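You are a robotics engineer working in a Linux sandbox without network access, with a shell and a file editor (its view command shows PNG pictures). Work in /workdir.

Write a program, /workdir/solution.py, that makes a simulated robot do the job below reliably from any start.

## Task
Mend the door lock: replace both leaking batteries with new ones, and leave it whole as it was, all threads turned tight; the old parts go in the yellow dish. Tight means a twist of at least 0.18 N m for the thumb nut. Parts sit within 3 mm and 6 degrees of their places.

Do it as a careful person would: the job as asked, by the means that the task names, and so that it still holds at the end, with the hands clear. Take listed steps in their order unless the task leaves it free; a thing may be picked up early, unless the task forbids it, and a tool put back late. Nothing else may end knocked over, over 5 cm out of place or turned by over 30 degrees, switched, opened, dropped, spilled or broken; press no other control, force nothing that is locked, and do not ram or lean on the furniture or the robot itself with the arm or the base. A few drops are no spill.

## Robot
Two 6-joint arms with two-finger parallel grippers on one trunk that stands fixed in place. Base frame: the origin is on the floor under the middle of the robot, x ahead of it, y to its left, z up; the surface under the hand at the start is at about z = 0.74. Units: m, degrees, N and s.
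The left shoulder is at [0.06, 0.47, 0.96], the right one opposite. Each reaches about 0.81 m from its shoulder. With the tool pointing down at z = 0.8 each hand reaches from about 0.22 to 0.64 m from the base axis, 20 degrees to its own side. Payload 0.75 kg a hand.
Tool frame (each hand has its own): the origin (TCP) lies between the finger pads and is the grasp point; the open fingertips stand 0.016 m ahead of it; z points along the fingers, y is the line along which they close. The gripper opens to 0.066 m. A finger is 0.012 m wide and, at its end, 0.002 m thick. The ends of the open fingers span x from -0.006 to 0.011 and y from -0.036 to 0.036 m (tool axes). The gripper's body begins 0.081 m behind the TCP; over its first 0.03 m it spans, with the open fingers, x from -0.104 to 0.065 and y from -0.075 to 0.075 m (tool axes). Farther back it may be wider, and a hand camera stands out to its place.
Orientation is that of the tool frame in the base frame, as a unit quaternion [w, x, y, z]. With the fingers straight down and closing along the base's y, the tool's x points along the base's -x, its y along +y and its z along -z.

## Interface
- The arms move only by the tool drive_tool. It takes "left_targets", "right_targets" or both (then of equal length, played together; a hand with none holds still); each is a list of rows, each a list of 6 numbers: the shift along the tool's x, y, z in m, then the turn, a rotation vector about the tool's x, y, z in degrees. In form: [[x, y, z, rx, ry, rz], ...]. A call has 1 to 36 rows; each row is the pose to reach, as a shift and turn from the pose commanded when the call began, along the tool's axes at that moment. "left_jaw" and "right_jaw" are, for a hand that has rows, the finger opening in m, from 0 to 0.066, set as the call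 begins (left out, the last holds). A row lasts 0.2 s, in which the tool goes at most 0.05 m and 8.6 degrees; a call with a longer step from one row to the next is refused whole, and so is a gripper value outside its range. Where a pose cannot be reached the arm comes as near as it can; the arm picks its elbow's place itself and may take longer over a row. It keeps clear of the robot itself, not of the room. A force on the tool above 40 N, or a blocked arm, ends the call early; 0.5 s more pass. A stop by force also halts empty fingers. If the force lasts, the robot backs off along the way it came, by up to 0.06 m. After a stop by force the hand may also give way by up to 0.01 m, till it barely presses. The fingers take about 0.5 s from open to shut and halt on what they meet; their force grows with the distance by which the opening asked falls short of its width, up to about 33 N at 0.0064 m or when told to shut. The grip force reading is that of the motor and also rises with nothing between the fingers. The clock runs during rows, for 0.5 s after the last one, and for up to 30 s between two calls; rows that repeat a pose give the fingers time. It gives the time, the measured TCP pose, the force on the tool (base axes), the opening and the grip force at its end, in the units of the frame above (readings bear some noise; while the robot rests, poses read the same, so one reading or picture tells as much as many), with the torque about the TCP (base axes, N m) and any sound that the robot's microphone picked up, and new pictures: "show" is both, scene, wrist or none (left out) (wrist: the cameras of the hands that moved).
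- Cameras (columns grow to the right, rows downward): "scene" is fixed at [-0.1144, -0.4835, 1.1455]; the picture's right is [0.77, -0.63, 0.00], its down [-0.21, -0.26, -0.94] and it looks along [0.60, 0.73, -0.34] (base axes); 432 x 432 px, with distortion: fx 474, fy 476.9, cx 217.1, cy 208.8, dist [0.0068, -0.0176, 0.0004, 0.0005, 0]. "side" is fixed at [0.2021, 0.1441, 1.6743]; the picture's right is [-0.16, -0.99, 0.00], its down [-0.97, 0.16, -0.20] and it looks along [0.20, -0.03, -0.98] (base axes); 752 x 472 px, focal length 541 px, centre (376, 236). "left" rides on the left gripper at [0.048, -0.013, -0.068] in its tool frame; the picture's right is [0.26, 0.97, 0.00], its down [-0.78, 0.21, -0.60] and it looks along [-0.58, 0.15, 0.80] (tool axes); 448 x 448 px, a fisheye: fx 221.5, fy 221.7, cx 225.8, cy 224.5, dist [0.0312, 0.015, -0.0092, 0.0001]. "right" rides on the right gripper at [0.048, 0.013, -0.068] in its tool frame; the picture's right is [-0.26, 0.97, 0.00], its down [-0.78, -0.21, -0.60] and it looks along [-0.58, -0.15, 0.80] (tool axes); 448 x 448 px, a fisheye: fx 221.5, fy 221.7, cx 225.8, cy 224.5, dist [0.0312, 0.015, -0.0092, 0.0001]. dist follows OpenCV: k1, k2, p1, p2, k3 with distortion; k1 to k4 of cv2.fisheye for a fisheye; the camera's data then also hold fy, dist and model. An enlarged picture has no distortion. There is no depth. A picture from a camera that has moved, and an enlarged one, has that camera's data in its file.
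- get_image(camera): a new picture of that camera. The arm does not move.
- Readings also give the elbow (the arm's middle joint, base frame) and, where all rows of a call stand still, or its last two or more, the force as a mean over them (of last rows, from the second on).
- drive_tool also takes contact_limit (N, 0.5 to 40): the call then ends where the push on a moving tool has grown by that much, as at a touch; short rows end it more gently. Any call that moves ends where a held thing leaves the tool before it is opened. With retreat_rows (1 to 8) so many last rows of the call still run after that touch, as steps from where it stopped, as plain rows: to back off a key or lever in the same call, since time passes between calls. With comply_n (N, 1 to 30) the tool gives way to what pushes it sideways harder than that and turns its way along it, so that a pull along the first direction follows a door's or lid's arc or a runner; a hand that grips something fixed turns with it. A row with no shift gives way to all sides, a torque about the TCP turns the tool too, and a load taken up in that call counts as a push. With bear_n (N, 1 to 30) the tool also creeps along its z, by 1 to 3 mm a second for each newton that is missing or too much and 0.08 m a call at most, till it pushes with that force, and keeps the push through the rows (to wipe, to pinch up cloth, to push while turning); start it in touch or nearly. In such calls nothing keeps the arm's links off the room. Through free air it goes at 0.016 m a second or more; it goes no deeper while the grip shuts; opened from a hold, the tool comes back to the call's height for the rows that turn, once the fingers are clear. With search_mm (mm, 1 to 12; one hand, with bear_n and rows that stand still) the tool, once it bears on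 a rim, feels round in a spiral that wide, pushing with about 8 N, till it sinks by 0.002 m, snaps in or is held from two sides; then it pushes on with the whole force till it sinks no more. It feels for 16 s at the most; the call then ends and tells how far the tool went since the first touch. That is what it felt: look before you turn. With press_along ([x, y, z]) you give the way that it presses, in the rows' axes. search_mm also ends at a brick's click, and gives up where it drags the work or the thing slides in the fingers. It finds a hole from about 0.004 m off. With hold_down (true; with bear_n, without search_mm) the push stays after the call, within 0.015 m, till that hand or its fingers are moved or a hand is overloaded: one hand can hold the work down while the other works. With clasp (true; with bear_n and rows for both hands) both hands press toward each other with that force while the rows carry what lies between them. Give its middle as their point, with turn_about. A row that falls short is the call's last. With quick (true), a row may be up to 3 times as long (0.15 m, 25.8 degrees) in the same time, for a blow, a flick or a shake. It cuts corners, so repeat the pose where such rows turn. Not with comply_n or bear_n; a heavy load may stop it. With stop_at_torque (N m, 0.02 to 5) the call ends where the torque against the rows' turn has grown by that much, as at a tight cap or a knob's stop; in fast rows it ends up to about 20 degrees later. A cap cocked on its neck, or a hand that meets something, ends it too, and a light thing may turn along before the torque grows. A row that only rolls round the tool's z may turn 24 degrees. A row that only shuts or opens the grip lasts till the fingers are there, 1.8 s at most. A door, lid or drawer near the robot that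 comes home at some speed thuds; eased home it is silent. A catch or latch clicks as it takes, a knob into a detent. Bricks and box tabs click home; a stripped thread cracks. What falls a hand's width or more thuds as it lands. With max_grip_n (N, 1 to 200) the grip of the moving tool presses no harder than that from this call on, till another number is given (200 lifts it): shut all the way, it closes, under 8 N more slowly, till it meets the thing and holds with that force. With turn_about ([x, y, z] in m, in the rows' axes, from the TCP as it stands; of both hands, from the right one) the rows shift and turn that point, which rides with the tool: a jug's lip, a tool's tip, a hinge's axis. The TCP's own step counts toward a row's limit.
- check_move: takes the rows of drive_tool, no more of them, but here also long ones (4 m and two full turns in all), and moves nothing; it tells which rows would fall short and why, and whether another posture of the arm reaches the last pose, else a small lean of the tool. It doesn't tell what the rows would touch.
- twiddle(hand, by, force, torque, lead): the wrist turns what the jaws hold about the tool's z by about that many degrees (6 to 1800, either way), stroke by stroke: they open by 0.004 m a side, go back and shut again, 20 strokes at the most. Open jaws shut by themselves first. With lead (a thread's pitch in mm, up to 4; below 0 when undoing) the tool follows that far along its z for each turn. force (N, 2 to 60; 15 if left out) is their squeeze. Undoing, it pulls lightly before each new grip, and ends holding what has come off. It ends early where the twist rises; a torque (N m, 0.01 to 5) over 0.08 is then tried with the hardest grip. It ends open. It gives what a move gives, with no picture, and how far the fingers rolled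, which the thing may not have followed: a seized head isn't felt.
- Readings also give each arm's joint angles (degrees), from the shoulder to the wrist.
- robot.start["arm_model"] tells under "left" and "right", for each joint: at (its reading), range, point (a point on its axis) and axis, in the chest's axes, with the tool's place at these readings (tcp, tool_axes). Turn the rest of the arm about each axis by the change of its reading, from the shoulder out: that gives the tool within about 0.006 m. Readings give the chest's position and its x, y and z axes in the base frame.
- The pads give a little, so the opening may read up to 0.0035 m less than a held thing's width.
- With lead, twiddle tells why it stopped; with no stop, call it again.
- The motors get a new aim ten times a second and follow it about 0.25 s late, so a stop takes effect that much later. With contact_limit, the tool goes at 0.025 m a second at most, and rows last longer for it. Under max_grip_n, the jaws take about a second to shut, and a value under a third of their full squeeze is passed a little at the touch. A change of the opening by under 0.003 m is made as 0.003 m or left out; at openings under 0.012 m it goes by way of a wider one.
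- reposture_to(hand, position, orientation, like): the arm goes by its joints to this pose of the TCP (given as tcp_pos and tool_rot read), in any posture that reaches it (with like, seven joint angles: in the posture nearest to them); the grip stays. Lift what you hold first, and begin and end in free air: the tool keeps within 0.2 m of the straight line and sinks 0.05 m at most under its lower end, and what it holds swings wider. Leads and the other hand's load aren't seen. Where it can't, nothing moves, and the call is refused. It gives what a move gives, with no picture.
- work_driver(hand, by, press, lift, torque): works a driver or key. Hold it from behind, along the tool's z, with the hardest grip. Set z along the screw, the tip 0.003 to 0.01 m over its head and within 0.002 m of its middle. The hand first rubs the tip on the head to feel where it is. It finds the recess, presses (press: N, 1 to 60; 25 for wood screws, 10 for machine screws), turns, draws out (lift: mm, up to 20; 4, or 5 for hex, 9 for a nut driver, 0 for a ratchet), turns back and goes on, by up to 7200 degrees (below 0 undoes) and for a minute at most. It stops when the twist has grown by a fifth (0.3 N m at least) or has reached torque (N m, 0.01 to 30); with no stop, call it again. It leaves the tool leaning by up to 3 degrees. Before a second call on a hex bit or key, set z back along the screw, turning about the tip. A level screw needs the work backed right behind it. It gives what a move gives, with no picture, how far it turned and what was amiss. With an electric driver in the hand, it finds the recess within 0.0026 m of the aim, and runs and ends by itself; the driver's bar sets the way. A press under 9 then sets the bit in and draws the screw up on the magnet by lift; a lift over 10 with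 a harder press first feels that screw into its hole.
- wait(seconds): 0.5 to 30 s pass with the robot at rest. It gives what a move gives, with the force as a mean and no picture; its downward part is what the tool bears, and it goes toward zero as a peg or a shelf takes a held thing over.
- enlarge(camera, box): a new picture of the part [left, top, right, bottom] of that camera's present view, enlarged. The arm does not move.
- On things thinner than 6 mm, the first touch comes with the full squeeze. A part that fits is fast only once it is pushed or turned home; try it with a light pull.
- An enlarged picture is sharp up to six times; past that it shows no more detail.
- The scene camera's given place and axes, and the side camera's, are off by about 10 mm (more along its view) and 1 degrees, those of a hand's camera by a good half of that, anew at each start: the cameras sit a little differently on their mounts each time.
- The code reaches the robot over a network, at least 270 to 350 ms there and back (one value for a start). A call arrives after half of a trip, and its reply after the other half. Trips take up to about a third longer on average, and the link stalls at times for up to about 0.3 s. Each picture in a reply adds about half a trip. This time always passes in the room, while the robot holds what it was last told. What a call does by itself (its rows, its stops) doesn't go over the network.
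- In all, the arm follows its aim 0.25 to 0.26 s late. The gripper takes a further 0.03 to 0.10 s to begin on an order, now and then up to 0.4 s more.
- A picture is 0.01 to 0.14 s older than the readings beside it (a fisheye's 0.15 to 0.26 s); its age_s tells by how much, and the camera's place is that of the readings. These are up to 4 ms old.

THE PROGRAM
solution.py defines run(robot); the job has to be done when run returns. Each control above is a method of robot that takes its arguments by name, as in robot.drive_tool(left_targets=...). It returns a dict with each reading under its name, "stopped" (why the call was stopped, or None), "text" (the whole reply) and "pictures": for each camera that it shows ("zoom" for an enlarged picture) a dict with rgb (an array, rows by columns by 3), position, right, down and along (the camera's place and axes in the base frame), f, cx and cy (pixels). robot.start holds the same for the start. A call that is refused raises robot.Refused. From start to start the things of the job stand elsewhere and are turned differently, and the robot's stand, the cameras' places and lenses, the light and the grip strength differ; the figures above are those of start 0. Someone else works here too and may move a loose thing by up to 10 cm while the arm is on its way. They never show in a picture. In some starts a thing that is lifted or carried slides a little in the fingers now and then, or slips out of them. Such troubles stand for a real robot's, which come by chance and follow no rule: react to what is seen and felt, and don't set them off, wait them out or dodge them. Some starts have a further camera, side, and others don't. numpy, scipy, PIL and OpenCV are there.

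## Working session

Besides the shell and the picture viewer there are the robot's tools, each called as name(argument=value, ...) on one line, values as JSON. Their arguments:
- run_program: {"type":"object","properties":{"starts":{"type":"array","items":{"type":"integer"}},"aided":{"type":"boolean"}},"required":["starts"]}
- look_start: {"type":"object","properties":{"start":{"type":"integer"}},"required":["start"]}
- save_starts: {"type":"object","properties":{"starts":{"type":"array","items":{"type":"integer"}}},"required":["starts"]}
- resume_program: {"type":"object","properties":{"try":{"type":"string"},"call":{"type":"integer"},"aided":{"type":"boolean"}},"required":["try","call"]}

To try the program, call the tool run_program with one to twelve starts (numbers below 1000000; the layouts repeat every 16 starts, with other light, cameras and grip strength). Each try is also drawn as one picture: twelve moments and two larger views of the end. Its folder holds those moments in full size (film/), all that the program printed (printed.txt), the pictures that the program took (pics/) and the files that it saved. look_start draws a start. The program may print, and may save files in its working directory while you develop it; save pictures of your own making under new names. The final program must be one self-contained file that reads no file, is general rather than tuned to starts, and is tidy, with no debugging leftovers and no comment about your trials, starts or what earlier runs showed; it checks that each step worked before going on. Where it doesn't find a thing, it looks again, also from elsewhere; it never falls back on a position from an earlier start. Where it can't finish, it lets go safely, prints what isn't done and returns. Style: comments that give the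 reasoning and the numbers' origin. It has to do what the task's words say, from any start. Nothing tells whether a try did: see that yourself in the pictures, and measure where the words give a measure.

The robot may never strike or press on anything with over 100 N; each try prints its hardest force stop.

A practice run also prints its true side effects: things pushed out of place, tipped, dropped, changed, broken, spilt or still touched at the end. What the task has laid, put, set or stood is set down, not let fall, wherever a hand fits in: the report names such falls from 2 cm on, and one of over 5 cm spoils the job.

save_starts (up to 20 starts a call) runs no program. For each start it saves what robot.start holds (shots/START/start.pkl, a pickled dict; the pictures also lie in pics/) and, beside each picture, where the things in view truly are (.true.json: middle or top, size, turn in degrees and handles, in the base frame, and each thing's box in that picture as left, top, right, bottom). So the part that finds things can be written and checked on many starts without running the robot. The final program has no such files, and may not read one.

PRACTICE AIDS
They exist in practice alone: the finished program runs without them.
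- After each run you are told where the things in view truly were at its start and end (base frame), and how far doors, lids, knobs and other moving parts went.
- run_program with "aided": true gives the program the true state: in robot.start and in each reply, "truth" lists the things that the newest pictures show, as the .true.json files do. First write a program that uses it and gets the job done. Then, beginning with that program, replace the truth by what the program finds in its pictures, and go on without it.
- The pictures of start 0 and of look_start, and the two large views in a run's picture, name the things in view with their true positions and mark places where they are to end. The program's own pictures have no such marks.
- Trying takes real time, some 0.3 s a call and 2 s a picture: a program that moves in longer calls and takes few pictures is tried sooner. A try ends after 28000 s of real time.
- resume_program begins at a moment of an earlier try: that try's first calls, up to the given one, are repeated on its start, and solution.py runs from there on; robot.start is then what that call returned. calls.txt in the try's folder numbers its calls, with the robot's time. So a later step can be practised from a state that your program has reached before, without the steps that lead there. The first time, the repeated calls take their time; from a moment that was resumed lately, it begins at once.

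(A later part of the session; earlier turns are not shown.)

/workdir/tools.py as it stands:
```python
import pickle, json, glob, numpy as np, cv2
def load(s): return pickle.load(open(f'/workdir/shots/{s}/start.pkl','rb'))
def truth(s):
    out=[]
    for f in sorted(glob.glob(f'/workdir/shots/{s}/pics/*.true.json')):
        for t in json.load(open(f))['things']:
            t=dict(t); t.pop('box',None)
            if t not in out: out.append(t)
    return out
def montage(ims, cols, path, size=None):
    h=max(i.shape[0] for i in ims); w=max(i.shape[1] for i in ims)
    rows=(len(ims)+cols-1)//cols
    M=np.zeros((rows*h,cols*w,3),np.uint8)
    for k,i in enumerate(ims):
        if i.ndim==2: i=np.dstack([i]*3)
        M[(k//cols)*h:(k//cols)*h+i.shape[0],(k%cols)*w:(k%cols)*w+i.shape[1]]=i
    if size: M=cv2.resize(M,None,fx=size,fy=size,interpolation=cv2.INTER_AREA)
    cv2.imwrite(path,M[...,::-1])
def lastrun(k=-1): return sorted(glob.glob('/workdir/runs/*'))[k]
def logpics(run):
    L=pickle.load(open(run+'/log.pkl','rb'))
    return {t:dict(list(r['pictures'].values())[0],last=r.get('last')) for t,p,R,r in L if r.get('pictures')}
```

run_program(starts=[1,2,3,4,5,6,7,8], aided=true)

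```text
start 1: the program crashed; ended at 377 s after 169 calls; force stops 0; side effects: lock cover is still touched; picture: runs/022_start1/film.png
truly, at the start (base frame, m): door lock middle [0.41, 0.141, 0.778], turned -73.0 degrees; battery cover middle [0.394, 0.079, 0.779], turned -73.0 degrees; fresh battery middle [0.363, -0.037, 0.755], turned 86.0 degrees; fresh battery middle [0.505, -0.063, 0.755], turned -178.0 degrees; thumb nut middle [0.38, 0.126, 0.803], turned -73.0 degrees; thumb nut middle [0.408, 0.031, 0.803], turned -73.0 degrees; yellow dish top [0.315, -0.116, 0.75], turned -97.0 degrees; yellow dish middle [0.315, -0.116, 0.758], turned -97.0 degrees; repair tray middle [0.397, 0.07, 0.747], turned -97.0 degrees; cell rest middle [0.45, -0.127, 0.753], turned -97.0 degrees; leaflet middle [0.698, 0.082, 0.873], turned -91.0 degrees; recycling tub middle [0.468, -0.31, 0.75], turned -90.0 degrees
truly, at the end (base frame, m): door lock middle [0.41, 0.14, 0.778], turned -73.0 degrees; battery strap middle [0.395, 0.078, 0.787], turned -73.0 degrees; battery cover middle [0.395, 0.078, 0.83], turned -73.0 degrees; fresh battery middle [0.364, -0.038, 0.755], turned 86.0 degrees; fresh battery middle [0.505, -0.064, 0.755], turned -178.0 degrees; thumb nut middle [0.451, 0.168, 0.753], turned -6.0 degrees; thumb nut middle [0.462, 0.12, 0.753], turned 0.0 degrees; leaking battery middle [0.39, 0.097, 0.773], turned -73.0 degrees; leaking battery middle [0.401, 0.06, 0.773], turned -73.0 degrees; yellow dish top [0.316, -0.117, 0.75], turned -97.0 degrees; repair tray middle [0.398, 0.07, 0.747], turned -97.0 degrees; yellow dish middle [0.316, -0.117, 0.758], turned -97.0 degrees; cell rest middle [0.45, -0.127, 0.753],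 turned -97.0 degrees; leaflet middle [0.698, 0.082, 0.873], turned -91.0 degrees; recycling tub middle [0.468, -0.31, 0.75], turned -90.0 degrees
Traceback (most recent call last):
  File "solution.py", line 1497, in run
    job.persist(step,thing)
    ~~~~~~~~~~~^^^^^^^^^^^^
  File "solution.py", line 1409, in persist
    return step(thing)
  File "solution.py", line 1294, in lay_aside
    self.park(self.pick(part, self.worker), self.worker)
    ~~~~~~~~~^^^^^^^^^^^^^^^^^^^^^^^^^^^^^^^^^^^^^^^^^^^
  File "solution.py", line 1290, in park
    self.set_down(arm, *choice)
    ~~~~~~~~~~~~~^^^^^^^^^^^^^^
  File "solution.py", line 1053, in set_down
    self.travel(arm, shift(z=0.035 if basin else 0.02) @ self.resting_pose(arm, spot_, yaw, lean))
    ~~~~~~~~~~~^^^^^^^^^^^^^^^^^^^^^^^^^^^^^^^^^^^^^^^^^^^^^^^^^^^^^^^^^^^^^^^^^^^^^^^^^^^^^^^^^^^
  File "solution.py", line 934, in travel
    self.check(arm, arm.follow([q for q in raised if q is not None] + path[-1:], None if load else jaw))
                    ~~~~~~~~~~^^^^^^^^^^^^^^^^^^^^^^^^^^^^^^^^^^^^^^^^^^^^^^^^^^^^^^^^^^^^^^^^^^^^^^^^^
  File "solution.py", line 213, in follow
    if not self.send(aims[i:i + 36], jaw, **options):
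           ~~~~~~~~~^^^^^^^^^^^^^^^^^^^^^^^^^^^^^^^^
  File "solution.py", line 190, in send
    self.take(self.robot.drive_tool(**options))
              ~~~~~~~~~~~~~~~~~~~~~^^^^^^^^^^^
  File "solution.py", line 1431, in call
    r = getattr(s.robot, name)(**kw)
Refused: row 8 steps farther than a row can; nothing moved

start 2: the program ran to its end; ended at 694 s after 294 calls; force stops 0; side effects: lock old is still touched; picture: runs/022_start2/film.png
truly, at the start (base frame, m): door lock middle [0.405, 0.137, 0.778], turned -92.0 degrees; battery cover middle [0.37, 0.084, 0.779], turned -92.0 degrees; fresh battery middle [0.588, -0.191, 0.748], turned 178.0 degrees; fresh battery middle [0.411, -0.082, 0.754], turned 97.0 degrees; thumb nut middle [0.372, 0.134, 0.803], turned -92.0 degrees; thumb nut middle [0.368, 0.034, 0.803], turned -92.0 degrees; yellow dish top [0.36, -0.188, 0.75], turned -88.0 degrees; yellow dish middle [0.36, -0.188, 0.758], turned -88.0 degrees; repair tray middle [0.415, 0.008, 0.747], turned -88.0 degrees; cell rest middle [0.495, -0.18, 0.753], turned -88.0 degrees; recycling tub middle [0.468, -0.41, 0.75], turned -90.0 degrees
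truly, at the end (base frame, m): door lock middle [0.404, 0.137, 0.778], turned -93.0 degrees; battery strap middle [0.3, 0.114, 0.75], turned -88.0 degrees; battery cover middle [0.513, 0.121, 0.763], turned -89.0 degrees; fresh battery middle [0.588, -0.191, 0.748], turned 178.0 degrees; fresh battery middle [0.411, -0.081, 0.755], turned 97.0 degrees; thumb nut middle [0.3, 0.213, 0.753], turned -29.0 degrees; thumb nut middle [0.447, 0.137, 0.753], turned -42.0 degrees; leaking battery middle [0.344, -0.163, 0.759], turned -179.0 degrees; leaking battery middle [0.369, -0.205, 0.797], turned 167.0 degrees; yellow dish top [0.36, -0.189, 0.75], turned -88.0 degrees; yellow dish middle [0.36, -0.189, 0.758], turned -88.0 degrees; cell rest middle [0.495, -0.18, 0.753], turned -88.0 degrees; repair tray middle [0.415, 0.008, 0.747], turned -88.0 degrees; recycling tub middle [0.468, -0.41, 0.75], turned -90.0 degrees; leaflet middle [0.728, 0.037, 0.873], turned -87.0 degrees
Trying again: the leaking cell is not to be seen in the fingers
Trying again: the leaking cell is not to be seen in the fingers
Trying again: the leaking cell is not to be seen in the fingers
Trying again: the leaking cell is not to be seen in the fingers
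Trying again: the leaking cell is not to be seen in the fingers
Trying again: the leaking cell is not to be seen in the fingers
Trying again: the leaking cell is not to be seen in the fingers
Trying again: the leaking cell is not to be seen in the fingers
TROUBLE eight tries with the leaking cell have failed

start 3: the program ran to its end; ended at 588 s after 266 calls; force stops 0; side effects: none; picture: runs/022_start3/film.png
truly, at the start (base frame, m): door lock middle [0.387, 0.139, 0.778], turned -110.0 degrees; battery cover middle [0.338, 0.099, 0.779], turned -110.0 degrees; fresh battery middle [0.322, -0.162, 0.754], turned 148.0 degrees; fresh battery middle [0.431, -0.221, 0.758], turned -171.0 degrees; thumb nut middle [0.355, 0.146, 0.803], turned -110.0 degrees; thumb nut middle [0.321, 0.052, 0.803], turned -110.0 degrees; yellow dish top [0.25, -0.123, 0.75], turned -97.0 degrees; yellow dish middle [0.25, -0.123, 0.758], turned -97.0 degrees; repair tray middle [0.333, 0.064, 0.747], turned -97.0 degrees; cell rest middle [0.385, -0.134, 0.753], turned -97.0 degrees; recycling tub middle [0.418, -0.36, 0.75], turned -90.0 degrees; leaflet middle [0.688, 0.091, 0.873], turned -81.0 degrees
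truly, at the end (base frame, m): door lock middle [0.387, 0.139, 0.778], turned -110.0 degrees; battery strap middle [0.249, 0.108, 0.75], turned -97.0 degrees; battery cover middle [0.251, 0.253, 0.763], turned -97.0 degrees; fresh battery middle [0.323, -0.163, 0.754], turned 148.0 degrees; fresh battery middle [0.433, -0.22, 0.758], turned -174.0 degrees; thumb nut middle [0.302, 0.211, 0.753], turned -37.0 degrees; thumb nut middle [0.437, 0.133, 0.753], turned -50.0 degrees; leaking battery middle [0.26, -0.102, 0.759], turned -110.0 degrees; leaking battery middle [0.255, -0.14, 0.759], turned -111.0 degrees; yellow dish top [0.25, -0.123, 0.75], turned -97.0 degrees; cell rest middle [0.385, -0.134, 0.753], turned -97.0 degrees; leaflet middle [0.688, 0.091, 0.873], turned -81.0 degrees; repair tray middle [0.333, 0.063, 0.747], turned -97.0 degrees; yellow dish middle [0.25, -0.123, 0.758], turned -97.0 degrees; recycling tub middle [0.418, -0.36, 0.75], turned -90.0 degrees
Trying again: the leaking cell is not where it was
TROUBLE the leaking cell is nowhere to be seen

start 4: the program ran to its end; ended at 99 s after 32 calls; force stops 0; side effects: none; picture: runs/022_start4/film.png
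truly, at the start (base frame, m): door lock middle [0.413, 0.28, 0.778], turned -114.0 degrees; battery cover middle [0.36, 0.243, 0.779], turned -114.0 degrees; fresh battery middle [0.519, 0.022, 0.758], turned 100.0 degrees; fresh battery middle [0.528, -0.041, 0.754], turned -179.0 degrees; thumb nut middle [0.381, 0.289, 0.803], turned -114.0 degrees; thumb nut middle [0.34, 0.197, 0.803], turned -114.0 degrees; yellow dish top [0.358, 0.041, 0.75], turned -89.0 degrees; yellow dish middle [0.358, 0.041, 0.758], turned -89.0 degrees; cell rest middle [0.467, -0.025, 0.753], turned -89.0 degrees; repair tray middle [0.387, 0.163, 0.747], turned -89.0 degrees; recycling tub middle [0.418, -0.21, 0.75], turned -90.0 degrees; leaflet middle [0.677, 0.122, 0.873], turned -87.0 degrees
truly, at the end (base frame, m): door lock middle [0.413, 0.28, 0.778], turned -114.0 degrees; battery cover middle [0.36, 0.243, 0.779], turned -114.0 degrees; fresh battery middle [0.519, 0.022, 0.758], turned 100.0 degrees; fresh battery middle [0.528, -0.041, 0.754], turned -179.0 degrees; thumb nut middle [0.381, 0.289, 0.803], turned -114.0 degrees; thumb nut middle [0.34, 0.197, 0.803], turned -114.0 degrees; yellow dish top [0.358, 0.041, 0.75], turned -89.0 degrees; cell rest middle [0.467, -0.025, 0.753], turned -89.0 degrees; recycling tub middle [0.418, -0.21, 0.75], turned -90.0 degrees; yellow dish middle [0.358, 0.041, 0.758], turned -89.0 degrees; leaflet middle [0.677, 0.122, 0.873], turned -87.0 degrees; repair tray middle [0.387, 0.163, 0.747], turned -89.0 degrees
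TROUBLE the tray is nowhere to be seen

start 5: the program ran to its end; ended at 593 s after 254 calls; force stops 0; side effects: none; picture: runs/022_start5/film.png
truly, at the start (base frame, m): door lock middle [0.334, 0.186, 0.778], turned -85.0 degrees; battery cover middle [0.306, 0.129, 0.779], turned -85.0 degrees; fresh battery middle [0.308, -0.013, 0.755], turned 129.0 degrees; fresh battery middle [0.42, -0.093, 0.754], turned -177.0 degrees; thumb nut middle [0.302, 0.179, 0.803], turned -85.0 degrees; thumb nut middle [0.31, 0.079, 0.803], turned -85.0 degrees; yellow dish top [0.32, -0.128, 0.75], turned -85.0 degrees; yellow dish middle [0.32, -0.128, 0.758], turned -85.0 degrees; repair tray middle [0.364, 0.071, 0.747], turned -85.0 degrees; cell rest middle [0.454, -0.112, 0.753], turned -85.0 degrees; recycling tub middle [0.468, -0.31, 0.75], turned -90.0 degrees; leaflet middle [0.742, 0.131, 0.873], turned -95.0 degrees
truly, at the end (base frame, m): door lock middle [0.335, 0.186, 0.778], turned -85.0 degrees; battery strap middle [0.238, 0.175, 0.75], turned -85.0 degrees; battery cover middle [0.449, 0.175, 0.763], turned -85.0 degrees; fresh battery middle [0.308, -0.014, 0.755], turned 129.0 degrees; fresh battery middle [0.42, -0.094, 0.754], turned -177.0 degrees; thumb nut middle [0.375, 0.224, 0.753], turned -29.0 degrees; thumb nut middle [0.388, 0.175, 0.753], turned -12.0 degrees; leaking battery middle [0.308, -0.106, 0.759], turned -84.0 degrees; leaking battery middle [0.316, -0.143, 0.758], turned -112.0 degrees; yellow dish top [0.32, -0.129, 0.75], turned -85.0 degrees; cell rest middle [0.455, -0.113, 0.753], turned -85.0 degrees; yellow dish middle [0.32, -0.129, 0.758], turned -85.0 degrees; repair tray middle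 [0.364, 0.071, 0.747], turned -85.0 degrees; recycling tub middle [0.468, -0.31, 0.75], turned -90.0 degrees; leaflet middle [0.742, 0.131, 0.873], turned -95.0 degrees
Trying again: the leaking cell is not where it was
TROUBLE the leaking cell is nowhere to be seen

start 6: the program crashed; ended at 708 s after 337 calls; force stops 0; side effects: lock strap is still touched; picture: runs/022_start6/film.png
truly, at the start (base frame, m): door lock middle [0.324, 0.269, 0.778], turned -84.0 degrees; battery cover middle [0.298, 0.211, 0.779], turned -84.0 degrees; fresh battery middle [0.492, 0.065, 0.748], turned -107.0 degrees; fresh battery middle [0.407, 0.207, 0.755], turned 13.0 degrees; thumb nut middle [0.292, 0.261, 0.803], turned -84.0 degrees; thumb nut middle [0.303, 0.161, 0.803], turned -84.0 degrees; yellow dish top [0.25, -0.024, 0.75], turned -89.0 degrees; yellow dish middle [0.25, -0.024, 0.758], turned -89.0 degrees; cell rest middle [0.385, -0.017, 0.753], turned -89.0 degrees; repair tray middle [0.307, 0.172, 0.747], turned -89.0 degrees; recycling tub middle [0.418, -0.21, 0.75], turned -90.0 degrees; leaflet middle [0.659, 0.243, 0.873], turned -96.0 degrees
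truly, at the end (base frame, m): door lock middle [0.323, 0.269, 0.778], turned -84.0 degrees; battery strap middle [0.42, 0.332, 0.773], turned -89.0 degrees; battery cover middle [0.311, 0.087, 0.763], turned 1.0 degrees; fresh battery middle [0.299, 0.192, 0.773], turned -85.0 degrees; fresh battery middle [0.295, 0.23, 0.773], turned 95.0 degrees; thumb nut middle [0.364, 0.319, 0.753], turned -28.0 degrees; thumb nut middle [0.239, 0.175, 0.753], turned 51.0 degrees; leaking battery middle [0.261, -0.019, 0.759], turned -83.0 degrees; leaking battery middle [0.27, -0.049, 0.759], turned -83.0 degrees; yellow dish top [0.251, -0.025, 0.75], turned -89.0 degrees; repair tray middle [0.307, 0.172, 0.747], turned -89.0 degrees; leaflet middle [0.659, 0.243, 0.873], turned -96.0 degrees; cell rest middle [0.386, -0.017, 0.753], turned -89.0 degrees; recycling tub middle [0.418, -0.21, 0.75], turned -90.0 degrees; yellow dish middle [0.251, -0.025, 0.758], turned -89.0 degrees; green tea tin middle [0.368, -0.83, 0.777], turned -90.0 degrees
Traceback (most recent call last):
  File "solution.py", line 1497, in run
    job.persist(step,thing)
    ~~~~~~~~~~~^^^^^^^^^^^^
  File "solution.py", line 1409, in persist
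    return step(thing)
  File "solution.py", line 1382, in install
    self.insert(part)
    ~~~~~~~~~~~^^^^^^
  File "solution.py", line 1330, in insert
    self.travel(arm, self.seat_pose(part, way.clear + 0.012))
    ~~~~~~~~~~~^^^^^^^^^^^^^^^^^^^^^^^^^^^^^^^^^^^^^^^^^^^^^^
  File "solution.py", line 934, in travel
    self.check(arm, arm.follow([q for q in raised if q is not None] + path[-1:], None if load else jaw))
                    ~~~~~~~~~~^^^^^^^^^^^^^^^^^^^^^^^^^^^^^^^^^^^^^^^^^^^^^^^^^^^^^^^^^^^^^^^^^^^^^^^^^
  File "solution.py", line 213, in follow
    if not self.send(aims[i:i + 36], jaw, **options):
           ~~~~~~~~~^^^^^^^^^^^^^^^^^^^^^^^^^^^^^^^^
  File "solution.py", line 190, in send
    self.take(self.robot.drive_tool(**options))
              ~~~~~~~~~~~~~~~~~~~~~^^^^^^^^^^^
  File "solution.py", line 1431, in call
    r = getattr(s.robot, name)(**kw)
Refused: row 8 steps farther than a row can; nothing moved

start 7: the program crashed; ended at 396 s after 191 calls; force stops 0; side effects: lock cover is still touched; picture: runs/022_start7/film.png
truly, at the start (base frame, m): door lock middle [0.388, 0.123, 0.778], turned -97.0 degrees; battery cover middle [0.349, 0.073, 0.779], turned -97.0 degrees; fresh battery middle [0.539, 0.024, 0.748], turned -144.0 degrees; fresh battery middle [0.543, -0.104, 0.748], turned -73.0 degrees; thumb nut middle [0.355, 0.122, 0.803], turned -97.0 degrees; thumb nut middle [0.343, 0.023, 0.803], turned -97.0 degrees; yellow dish top [0.308, -0.12, 0.75], turned -90.0 degrees; yellow dish middle [0.308, -0.12, 0.758], turned -90.0 degrees; cell rest middle [0.443, -0.115, 0.753], turned -90.0 degrees; repair tray middle [0.368, 0.075, 0.747], turned -90.0 degrees; recycling tub middle [0.468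, -0.31, 0.75], turned -90.0 degrees; leaflet middle [0.727, -0.011, 0.873], turned -95.0 degrees
truly, at the end (base frame, m): door lock middle [0.388, 0.123, 0.778], turned -97.0 degrees; battery strap middle [0.349, 0.072, 0.787], turned -97.0 degrees; battery cover middle [0.349, 0.073, 0.827], turned -97.0 degrees; fresh battery middle [0.539, 0.024, 0.748], turned -144.0 degrees; fresh battery middle [0.543, -0.104, 0.748], turned -73.0 degrees; thumb nut middle [0.293, 0.211, 0.753], turned -36.0 degrees; thumb nut middle [0.441, 0.136, 0.753], turned -41.0 degrees; leaking battery middle [0.352, 0.091, 0.773], turned -97.0 degrees; leaking battery middle [0.347, 0.054, 0.773], turned -97.0 degrees; yellow dish top [0.308, -0.12, 0.75], turned -90.0 degrees; repair tray middle [0.368, 0.075, 0.747], turned -90.0 degrees; yellow dish middle [0.308, -0.12, 0.758], turned -90.0 degrees; cell rest middle [0.443, -0.115, 0.753], turned -90.0 degrees; recycling tub middle [0.468, -0.31, 0.75], turned -90.0 degrees; leaflet middle [0.727, -0.011, 0.873], turned -95.0 degrees
Traceback (most recent call last):
  File "solution.py", line 1497, in run
    job.persist(step,thing)
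    ~~~~~~~~~~~^^^^^^^^^^^^
  File "solution.py", line 1409, in persist
    return step(thing)
  File "solution.py", line 1294, in lay_aside
    self.park(self.pick(part, self.worker), self.worker)
    ~~~~~~~~~^^^^^^^^^^^^^^^^^^^^^^^^^^^^^^^^^^^^^^^^^^^
  File "solution.py", line 1290, in park
    self.set_down(arm, *choice)
    ~~~~~~~~~~~~~^^^^^^^^^^^^^^
  File "solution.py", line 1053, in set_down
    self.travel(arm, shift(z=0.035 if basin else 0.02) @ self.resting_pose(arm, spot_, yaw, lean))
    ~~~~~~~~~~~^^^^^^^^^^^^^^^^^^^^^^^^^^^^^^^^^^^^^^^^^^^^^^^^^^^^^^^^^^^^^^^^^^^^^^^^^^^^^^^^^^^
  File "solution.py", line 934, in travel
    self.check(arm, arm.follow([q for q in raised if q is not None] + path[-1:], None if load else jaw))
                    ~~~~~~~~~~^^^^^^^^^^^^^^^^^^^^^^^^^^^^^^^^^^^^^^^^^^^^^^^^^^^^^^^^^^^^^^^^^^^^^^^^^
  File "solution.py", line 213, in follow
    if not self.send(aims[i:i + 36], jaw, **options):
           ~~~~~~~~~^^^^^^^^^^^^^^^^^^^^^^^^^^^^^^^^
  File "solution.py", line 190, in send
    self.take(self.robot.drive_tool(**options))
              ~~~~~~~~~~~~~~~~~~~~~^^^^^^^^^^^
  File "solution.py", line 1431, in call
    r = getattr(s.robot, name)(**kw)
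Refused: row 7 steps farther than a row can; nothing moved

start 8: the program ran to its end; ended at 4171 s after 2117 calls; force stops 1, the hardest at 40 N; side effects: none; picture: runs/022_start8/film.png
truly, at the start (base frame, m): door lock middle [0.405, 0.203, 0.778], turned -80.0 degrees; battery cover middle [0.383, 0.143, 0.779], turned -80.0 degrees; fresh battery middle [0.549, -0.048, 0.759], turned 79.0 degrees; fresh battery middle [0.426, -0.164, 0.755], turned 61.0 degrees; thumb nut middle [0.374, 0.192, 0.803], turned -80.0 degrees; thumb nut middle [0.392, 0.094, 0.803], turned -80.0 degrees; yellow dish top [0.386, -0.03, 0.75], turned -4.0 degrees; yellow dish middle [0.386, -0.03, 0.758], turned -4.0 degrees; repair tray middle [0.423, 0.085, 0.747], turned -94.0 degrees; cell rest middle [0.485, -0.11, 0.753], turned -94.0 degrees; recycling tub middle [0.468, -0.31, 0.75], turned -90.0 degrees
truly, at the end (base frame, m): door lock middle [0.406, 0.203, 0.778], turned -80.0 degrees; battery strap middle [0.307, 0.146, 0.75], turned -94.0 degrees; battery cover middle [0.516, 0.219, 0.763], turned -94.0 degrees; fresh battery middle [0.44, 0.168, 0.755], turned -169.0 degrees; fresh battery middle [0.38, 0.161, 0.773], turned -79.0 degrees; thumb nut middle [0.445, 0.231, 0.753], turned -22.0 degrees; thumb nut middle [0.468, 0.12, 0.753], turned -11.0 degrees; leaking battery middle [0.374, 0.007, 0.759], turned 102.0 degrees; leaking battery middle [0.41, 0.007, 0.759], turned 104.0 degrees; yellow dish top [0.38, -0.023, 0.75], turned 0.0 degrees; repair tray middle [0.423, 0.085, 0.747], turned -94.0 degrees; yellow dish middle [0.38, -0.023, 0.758], turned 0.0 degrees; cell rest middle [0.485, -0.11, 0.753], turned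 -94.0 degrees; leaflet middle [0.727, 0.035, 0.873], turned -85.0 degrees; recycling tub middle [0.468, -0.31, 0.75], turned -90.0 degrees
Trying again: the fresh cell is not where it was
Trying again: the fingers did not get round the fresh cell
Trying again: the fingers did not get round the fresh cell
Trying again: the fingers did not get round the fresh cell
Trying again: the fresh cell slipped out of the fingers
Trying again: the fresh cell slipped out of the fingers
Trying again: the fresh cell slipped out of the fingers
Trying again: the fresh cell slipped out of the fingers
TROUBLE eight tries with the fresh cell have failed
```

```bash
cd /workdir; for s in 2 3 5; do echo == $s; grep "leaking" runs/022_start$s/log.txt | grep "see #" | cut -c1-110 | head -16; done; echo; grep -i "tray" runs/022_start4/log.txt | cut -c1-120; python3 - <<'E'
import glob,cv2,pickle
from tools import *
fs=[sorted(glob.glob('runs/022_start2/see_*leaking*'))[k] for k in (1,2,-8,-1)]+sorted(glob.glob('runs/022_start3/see_*leaking*'))[-4:]
ims=[]
for f in fs:
    im=cv2.imread(f)[...,::-1].copy(); cv2.putText(im,f[9:26],(4,14),0,.5,(255,255,255),1); ims.append(im)
montage(ims,4,'m.png')
E
```

```text
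== 2
   see #202 l leaking cell share 0.74 n 65 moved [ 0.5 -0.1  0.4] [-0.  0. -0.]
   see #215 l leaking cell share 0.76 n 42 moved [-1.  -0.1  1.8] [0.  7.1 0.5]
   see #217 l leaking cell share 0.81 n 41 moved [-0.1 -0.1  0.2] [0.  1.7 0.4]
   see #224 l leaking cell share 0.44 n 51 moved [-2.5 -4.7  0.5] [-0.1  0.1  3.1]
   see #224 l leaking cell share 0.53 n 66 moved [10.9 -3.7  2.6] [ 0.  -0.2  6.5]
   see #226 l leaking cell share 0.72 n 64 moved [ 0.4 -0.1  0.4] [-0.   0.  -0.1]
   see #241 l leaking cell share 0.79 n 43 moved [-1.7 -0.1  1.7] [0.  2.9 0.4]
   see #243 l leaking cell share 0.44 n 43 moved [-0.1 -0.   0.3] [ 0.   0.3 -0.2]
   see #243 l leaking cell share 0.49 n 41 moved [ 5.7 -0.2  1.4] [0.  1.6 0.3]
   see #245 l leaking cell share 0.47 n 43 moved [-0.1 -0.   0.3] [ 0.   0.1 -0.1]
   see #245 l leaking cell share 0.47 n 43 moved [-0.1 -0.   0.3] [ 0.   0.1 -0.1]
   see #247 l leaking cell share 0.42 n 42 moved [ 0.1  0.  -0. ] [ 0.   0.3 -0. ]
   see #247 l leaking cell share 0.42 n 42 moved [ 0.1  0.  -0. ] [ 0.   0.3 -0. ]
   see #249 l leaking cell share 0.48 n 39 moved [ 7.8  0.3 -0.8] [0.1 4.6 1.3]
   see #249 l leaking cell share 0.47 n 42 moved [ 0.2  0.1 -0.1] [0.  0.6 0.2]
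   see #250 l leaking cell share 0.46 n 42 moved [ 0.1  0.1 -0. ] [0.  0.6 0.2]
== 3
   see #203 l leaking cell share 0.72 n 64 moved [ 0.3 -0.1  0.4] [ 0.   0.  -0.1]
   see #214 l leaking cell share 0.73 n 43 moved [-0.7 -0.   1.8] [0.  2.4 0.3]
   see #216 l leaking cell share 0.76 n 43 moved [-0.  -0.   0.1] [0.  0.3 0.2]
   see #223 l leaking cell share 0.54 n 73 moved [0.8 3.8 2.7] [ 0.1  0.2 -2. ]
   see #225 l leaking cell share 0.69 n 64 moved [ 0.2 -0.1  0.5] [-0.   0.  -0.2]
   see #240 l leaking cell share 0.75 n 43 moved [-1.  -0.   1.7] [0.  2.5 0.4]
   see #242 l leaking cell share 0.77 n 43 moved [-0.  -0.   0.1] [0.  0.1 0.2]
   see #249 l leaking cell share 0.47 n 74 moved [1.  2.9 0.7] [ 0.   0.1 -3.9]
   see #249 l leaking cell share 0.47 n 74 moved [0.9 2.9 0.8] [-0.   0.1 -3.8]
   see #249 l leaking cell share 0.47 n 74 moved [1.  2.9 0.7] [-0.   0.1 -4. ]
== 5
   see #192 l leaking cell share 0.70 n 64 moved [0.4 0.1 0.4] [ 0.   0.  -0.1]
   see #204 l leaking cell share 0.76 n 36 moved [-0.9 -0.1  2.5] [0.  1.9 0.5]
   see #206 l leaking cell share 0.68 n 36 moved [-0.1 -0.1  0.2] [0.  1.  0.3]
   see #213 l leaking cell share 0.56 n 74 moved [-0.9  0.4  1.5] [ 0.   0.2 -0.5]
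   see #215 l leaking cell share 0.75 n 57 moved [ 0.4 -0.   0.1] [-0. -0.  0.]
   see #228 l leaking cell share 0.85 n 36 moved [-0.9 -0.1  2.4] [0.  2.1 0.6]
   see #230 l leaking cell share 0.71 n 36 moved [-0.1 -0.1  0.2] [0.  0.7 0.1]
   see #237 l leaking cell share 0.45 n 74 moved [ 3.  -0.4  1. ] [-0.1 -0.1  0.4]
   see #237 l leaking cell share 0.46 n 74 moved [ 3.6 -0.6  0.1] [-0.  -0.1 -0.4]
   see #237 l leaking cell share 0.45 n 74 moved [ 3.6 -0.6  0.1] [-0.  -0.  -0.1]

   spot tray 1.00 [0.39 0.16 0.75] 85
   see #11 l tray       share 0.41 n 185 moved [13.8 -2.7  0.5] [ 1.  -1.5 -0.2]
   spot tray 0.81 [0.39 0.17 0.75] 89
   see #13 l tray       share 0.49 n 131 moved [-3.4 20.4 -3.8] [ 0.9 -0.4 -4.1]
   spot tray 0.96 [0.39 0.16 0.75] 89
   see #15 l tray       share 0.45 n 92 moved [ 8.9  0.9 -0.4] [ 0.1 -0.1  0.5]
   spot tray 0.93 [0.38 0.16 0.75] 92
   see #18 r tray       share 0.41 n 98 moved [  5.4 -19.7   0.4] [-1.5  0.  -1.2]
   spot tray 0.96 [0.38 0.17 0.75] 89
   see #20 r tray       share 0.37 n 88 moved [-0.1  1.8  0.6] [ 0.1 -0.1  1.7]
   spot tray 0.99 [0.38 0.15 0.75] 89
   see #23 l tray       share 0.42 n 175 moved [13.  -5.7  1. ] [ 0.4 -0.5  1.7]
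   spot tray 1.00 [0.37 0.16 0.75] 92
   see #25 l tray       share 0.47 n 126 moved [ 2.8 -3.5 -1.6] [ 0.5 -0.3 -1.6]
   spot tray 0.61 [0.38 0.16 0.75] 92
   see #27 l tray       share 0.45 n 86 moved [ 9.6 -0.5  0. ] [ 0.1 -0.3 -1.6]
   spot tray 0.80 [0.38 0.14 0.75] 89
   see #30 r tray       share 0.44 n 102 moved [23.9 -0.8 -0.4] [ 0.2 -0.2  1.2]
   spot tray 0.59 [0.59 0.13 0.75] 76
   see #32 r tray       share 0.01 n 125 moved [ 3.3 -0.2  0.9] [-0.  -0.1  0.3]
TROUBLE the tray is nowhere to be seen
```

View /workdir/m.png

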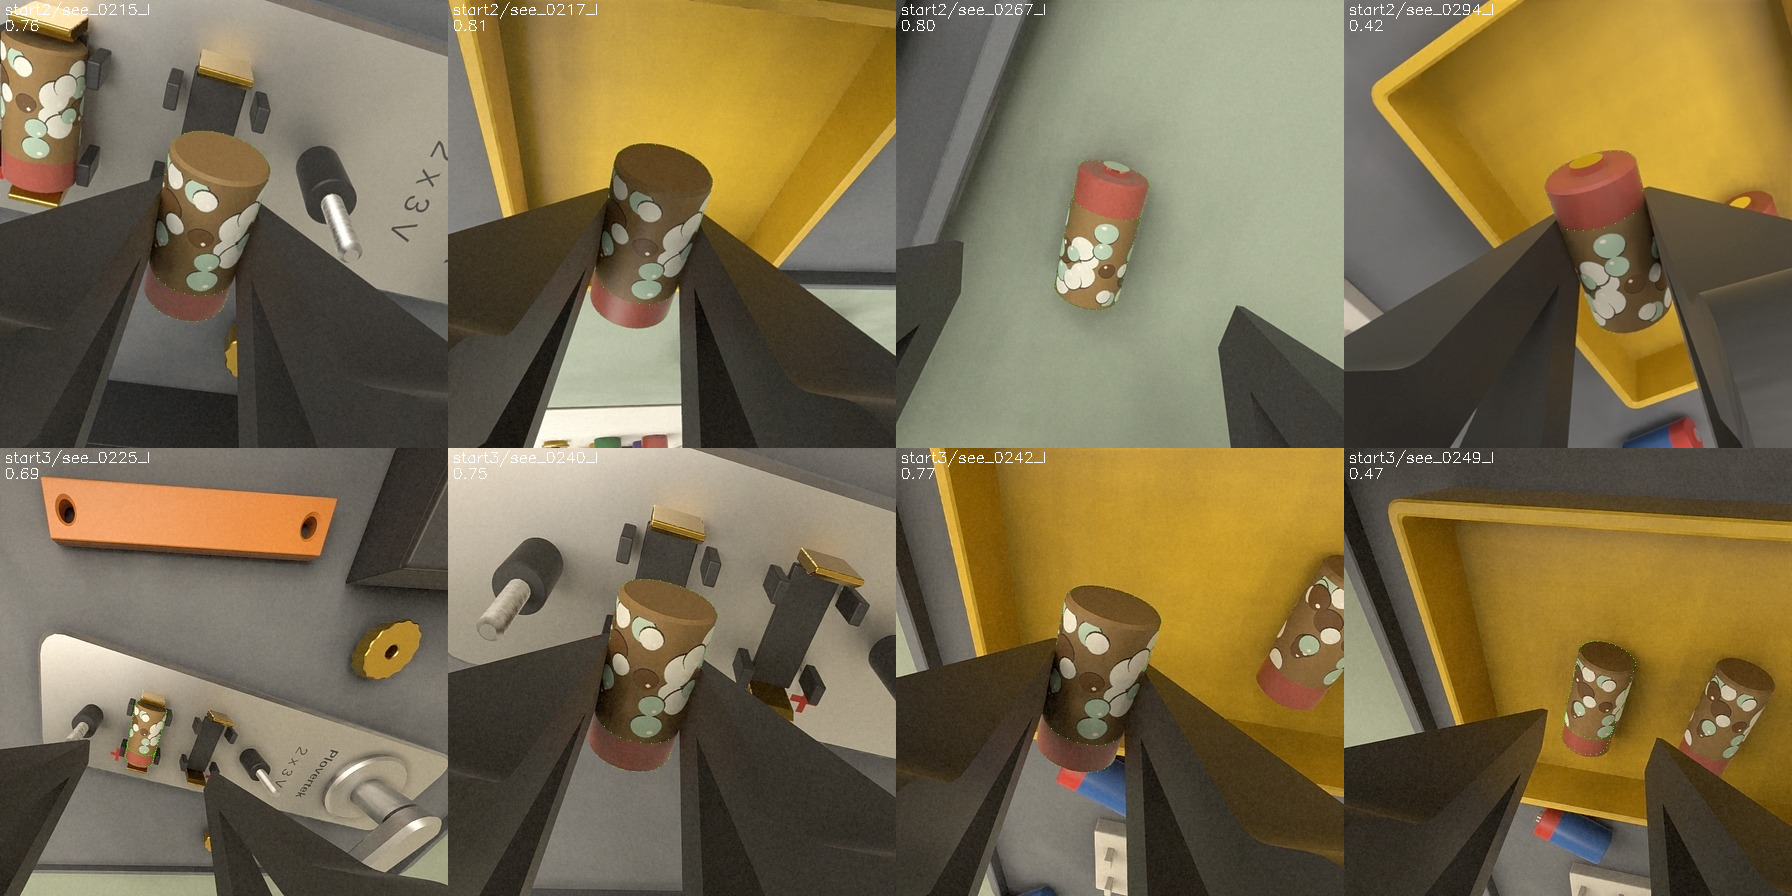

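```bash
cd /workdir && for r in 020_start0 022_start1 022_start2 022_start3 022_start5 022_start6 022_start7 022_start8; do a=$(ls -tr --time-style=+%s -l runs/$r/raw_* | head -1 | awk '{print $6}'); b=$(ls -tr --time-style=+%s -l runs/$r/raw_* | tail -1 | awk '{print $6}'); echo $r $(date -d @$a +%T) $(date -d @$b +%T) $((b-a)) pics $(ls runs/$r/raw_* | wc -l); done; head -5 runs/020_start0/calls.txt | cut -c1-200; df -h /workdir | tail -1; du -sh runs
grep -v "see #\|spot\|thing\|offsets\|truth" runs/022_start8/log.txt | cut -c1-170 | sed -n '/STEP 6/,$p' | sed 's/  */ /g' | head -70
```

```text
020_start0 18:29:08 19:15:15 2767 pics 126
022_start1 20:05:04 20:17:09 725 pics 36
022_start2 20:05:04 20:27:48 1364 pics 71
022_start3 20:05:04 20:23:41 1117 pics 61
022_start5 20:05:40 20:24:56 1156 pics 61
022_start6 20:05:02 20:27:54 1372 pics 79
022_start7 20:05:39 20:17:01 682 pics 36
022_start8 20:05:41 21:42:02 5781 pics 533
1 1.7 s drive_tool
2 2.1 s enlarge
3 4.2 s drive_tool
4 4.6 s enlarge
5 6.7 s drive_tool
/dev/vda        252G  3.2G   79G   4% /
1.7G	runs
STEP 6 install fresh cell
 grip fresh cell 3.17 (180, 0, False) right
 grip fresh cell 3.17 (180, 0, False) right
 at grip #248 t 543 p [ 436.39 -162.44 762.73] err [-0.28 -0.5 -0.64] rot [-0.01 0.11 -0.09] w 27.0 F [4.3 2.6 0.7] q6 67
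 shut #249 t 545 p [ 436.38 -162.34 762.74] w 15.5 F [-3.5 -4.3 -0.5] q6 67
 sits 0.3 [-0.57 0.04 -0.28]
 set down fresh cell [303.85 -24.14 746. ] 451 0 3.07
 down #255 t 562 p [304.73 -26.79 764.56] err [0.88 1.02 0.58] rot [ 0.13 -0.21 0.06] w 15.5 F [ 2.7 5. -0.4] q6 149
 grip fresh cell 0.06 (180, 0, False) left
 grip fresh cell 0.06 (180, 0, False) left
 at grip #271 t 599 p [307.44 -25.96 763.23] err [-0.82 0.33 -2.37] rot [0.06 0.14 0.1 ] w 27.5 F [-0.3 1.7 -2.5] q6 -26
 shut #272 t 601 p [307.64 -25.98 763.64] w 15.5 F [-0.2 1.1 0.3] q6 -26
 sits 0.3 [ 0.25 -0.25 -1.29]
 over #281 t 616 p [387.83 164.63 832.45] err [ 2.1 0.49 -1.31] rot [ 0.57 -0.12 0.85] w 15.5 F [-0.4 0.8 -3.1] q6 -125
 over #288 t 626 p [385.83 165.31 803.92] err [0.03 0.93 0.22] rot [ 0.49 -0.05 0.21] w 15.5 F [ 0.1 -0.1 -0.2] q6 -126
 lined up #293 t 635 p [385.58 164.17 804.01] err [-0.22 -0.21 0.3 ] rot [-0.12 0.26 0.08] w 15.5 F [ 5.6 -5.4 -0.4] q6 -127
 sits 0.2 [ 0.32 -0.1 -1.16]
 in #294 t 638 p [386.84 165.23 790.55] err [0.94 0.75 8.85] rot [-0.15 -0.15 0.06] w 15.5 F [ 2.7 -1.2 4.8] q6 -127
 #295 drive_tool: None ['heard: snap']
 in #295 t 641 p [387.52 164.52 782.81] err [1.62 0.04 1.11] rot [-0.25 -0.15 0.16] w 15.5 F [-8. 9.2 17.8] q6 -127
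 SEATED fresh cell 0.79 h 0.0 [ 0.49 -0.36 0.66] [-0.01 0.64 0.4 ]
CHECKPOINT 7 call 300
STEP 7 install fresh cell
 grip fresh cell 5.42 (180, 20, True) right
 grip fresh cell 5.89 (180, 20, True) right
SETBACK the fresh cell is not where it was
 grip fresh cell 5.70 (180, 10, True) left
 grip fresh cell 5.11 (180, 15, False) left
 at grip #321 t 704 p [464.33 0.36 770.12] err [ 0. -3.36 4.13] rot [-0.57 -0.34 -0.18] w 26.9 F [ 7.6 -9.1 4. ] q6 -50
SETBACK the fingers did not get round the fresh cell
 grip fresh cell 5.45 (0, 10, True) left
 grip fresh cell 4.82 (90, 15, False) left
 at grip #335 t 743 p [464.16 2.07 770.35] err [ 0.98 -1.04 5.93] rot [-0.46 -0.39 -0.03] w 45.0 F [-10.3 13.7 0.4] q6 -129
SETBACK the fingers did not get round the fresh cell
 grip fresh cell 5.95 (0, 10, True) left
 grip fresh cell 6.07 (0, 15, False) left
 at grip #346 t 771 p [473.63 7.54 772.86] err [ 4.62 -0.06 8.05] rot [-0.6 -0.5 0.27] w 26.8 F [-13.7 15.6 1.5] q6 130
SETBACK the fingers did not get round the fresh cell
 grip fresh cell 6.36 (270, 20, False) left
 grip fresh cell 6.81 (270, 20, False) left
 at grip #354 t 790 p [468.71 3.13 767.5 ] err [0.03 0.1 1.43] rot [0.15 0.04 0.14] w 45.0 F [-7. 9.6 0.3] q6 52
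 shut #355 t 792 p [469.05 2.69 767.51] w 32.4 F [ 14.7 -18.6 0.7] q6 52
 sits 0.4 [-0.02 -0.02 2.46]
 set down fresh cell [463.85 174.48 746. ] 86 0 2.11
 down #361 t 806 p [467.02 175.38 768.24] err [0.07 1.11 1.39] rot [-0. -0.07 -0.33] w 32.4 F [ 1.6 -0.2 2.9] q6 32
 grip fresh cell 1.58 (270, 0, False) left
 grip fresh cell 1.58 (270, 0, False) left
 at grip #376 t 833 p [466.5 175.51 767.63] err [ 0.33 -0.04 1.63] rot [-0.12 -0.09 -0.09] w 44.4 F [-7.6 4.5 -1.5] q6 31
 shut #377 t 835 p [466.8 175.82 767.83] w 32.4 F [ 1.5 -1.5 -0.5] q6 31
 sits 0.3 [0.13 0.07 3.59]
 set down fresh cell [463.85 174.48 746. ] 86 0 0.43
 down #383 t 848 p [465.79 175.51 767.69] err [-1.14 1.14 -0.23] rot [ 0.18 0.35 -0.2 ] w 32.4 F [ 2.9 -2. 4.6] q6 31
 grip fresh cell 1.58 (270, 0, False) left
 grip fresh cell 1.58 (270, 0, False) left
 at grip #395 t 868 p [465.32 175.65 763.19] err [ 0.48 0.23 -2.21] rot [0.18 0.1 0.31] w 44.4 F [ 0.6 -0.7 -3.5] q6 32
 shut #396 t 870 p [465.53 175.55 763.49] w 32.3 F [ 2. -1.8 -1. ] q6 32
 sits 0.4 [ 0.13 -0.08 0.21]
 set down fresh cell [463.85 174.48 746. ] 86 0 0.42
 down #402 t 883 p [466.64 175.54 763.18] err [-0.36 1.21 -1.44] rot [ 0.04 0.08 -0.04] w 32.3 F [-10.5 6.3 -0.9] q6 32
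 grip fresh cell 1.58 (270, 0, False) left
 grip fresh cell 1.58 (270, 0, False) left
 at grip #412 t 900 p [467.18 174.99 765.78] err [ 0.71 -0.21 0.51] rot [-0.15 -0.07 -0.15] w 44.3 F [ 1.9 -1.9 0.4] q6 31
 shut #413 t 902 p [467.6 175.2 766.37] w 32.4 F [-11.1 7.4 0.3] q6 31
 sits 0.4 [ 0.14 -0.25 2.89]
 set down fresh cell [463.85 174.48 746. ] 86 0 0.43
 down #419 t 915 p [468.36 173.94 766.09] err [ 1.15 -0.36 -1.16] rot [-0.01 -0.18 -0.05] w 32.4 F [-3.1 1.4 -1.8] q6 31
 grip fresh cell 1.58 (270, 0, False) left
 grip fresh cell 1.58 (270, 0, False) left
 at grip #433 t 939 p [467.89 174.34 764.53] err [-0.18 0.18 -0.46] rot [ 0.19 0.04 -0. ] w 44.4 F [ 1.5 -1.5 -1.5] q6 32
 shut #434 t 940 p [468.07 174.25 764.73] w 32.3 F [ 2.6 -0.8 0.1] q6 32
```

```bash
cd /workdir && sed -n '/STEP 7/,$p' runs/022_start8/log.txt | grep "see #\|spot\|SETB" | head -32 | cut -c1-110; python3 - <<'E'
import glob,cv2,pickle
from tools import *
fs=[f for f in sorted(glob.glob('runs/022_start8/see_*fresh*')) if 300<int(f.split('see_')[1][:4])<372]
print(len(fs))
ims=[]
for f in fs[:12]:
    im=cv2.imread(f)[...,::-1].copy(); cv2.putText(im,f[9:26],(4,14),0,.5,(255,255,255),1); ims.append(im)
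montage(ims,4,'m.png')
E
```

```text
   see #303 r tray       share 0.50 n 30 moved [1.  0.1 0.3] [ 0.2 -0.2 -0.3]
   see #303 r cell rest  share 0.85 n 115 moved [-2.1  0.7 -2.6] [0.3 0.1 0.1]
   see #303 r yellow dish share 0.81 n 24 moved [ 0.4 -0.6  0.3] [-0.  0. -0.]
   see #303 r fresh cell share 0.90 n 74 moved [-0.7  2.8 -0.6] [ 0.1  4.1 -0.2]
   see #305 r fresh cell share 0.00 n 74 moved [-0.  0.  0.] [-0.  0. -0.]
   see #305 r fresh cell share 0.00 n 74 moved [0.3 1.  0.1] [ 0.1 -0.  -0.1]
   see #305 r fresh cell share 0.02 n 74 moved [10.   1.2  3.8] [ 0.2  0.  -0.4]
SETBACK the fresh cell is not where it was
   spot fresh cell 0.53 [0.47 0.01 0.75] 94
   see #309 r fresh cell share 0.79 n 74 moved [-1.2  1.8 -0.9] [ 0.1  1.  -8.6]
   see #312 l tray       share 0.54 n 59 moved [ 2.5 -2.2 -0.1] [-0.3 -0.4  0. ]
   see #312 l cell rest  share 0.94 n 117 moved [-0.1 -1.6  0.8] [-0.4 -0.1 -0.2]
   see #312 l yellow dish share 0.81 n 120 moved [-0.7  0.2 -1.1] [-0.   0.1 -0.1]
   see #312 l fresh cell share 0.79 n 51 moved [-1.6  2.2  1.5] [ 0.   0.1 -0. ]
   see #314 l fresh cell share 0.88 n 55 moved [-0.4 -0.4  1. ] [-0.  -1.6  1.1]
SETBACK the fingers did not get round the fresh cell
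   see #325 l tray       share 0.60 n 58 moved [1.7 2.1 0.1] [ 0.3 -0.7  0.2]
   see #325 l cell rest  share 1.00 n 88 moved [ 2.2  1.3 -2.3] [ 0.4 -0.4  0.1]
   see #325 l yellow dish share 0.24 n 224 moved [ 0.2 -2.8  2.2] [-0.3  0.1 -0.6]
   see #325 l fresh cell share 0.87 n 74 moved [-1.2 -3.7 -1. ] [-0.3  0.9 -0.2]
   see #328 l fresh cell share 0.88 n 75 moved [-0.4 -1.6  2.4] [-0.3  0.   0.4]
SETBACK the fingers did not get round the fresh cell
   see #340 l tray       share 0.54 n 26 moved [-0.1  2.2 -0.9] [ 0.4 -0.   0.2]
   see #340 l cell rest  share 0.98 n 82 moved [-0.   1.2 -1.6] [ 0.2 -0.1  0.1]
   see #340 l yellow dish share 0.15 n 223 moved [ 0.5 -1.9  2.7] [-0.1 -0.2 -0.4]
   see #340 l fresh cell share 0.87 n 74 moved [-0.3 -0.   0. ] [ 0.   0.2 -0. ]
   see #342 l fresh cell share 0.83 n 74 moved [ 0.2 -0.4  0. ] [-0.  -0.1  0. ]
SETBACK the fingers did not get round the fresh cell
   see #350 l tray       share 0.00 n 0 moved [0. 0. 0.] [0. 0. 0.]
   see #350 l cell rest  share 0.96 n 91 moved [-0.5  0.2  0. ] [ 0.   0.1 -0. ]
   see #350 l yellow dish share 0.02 n 127 moved [ 0.3  0.6 -0.6] [ 0.1 -0.1  0.2]
   see #350 l fresh cell share 0.89 n 43 moved [ 0.4  0.7 -0.3] [ 0.1 -0.  -0.1]
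16
```

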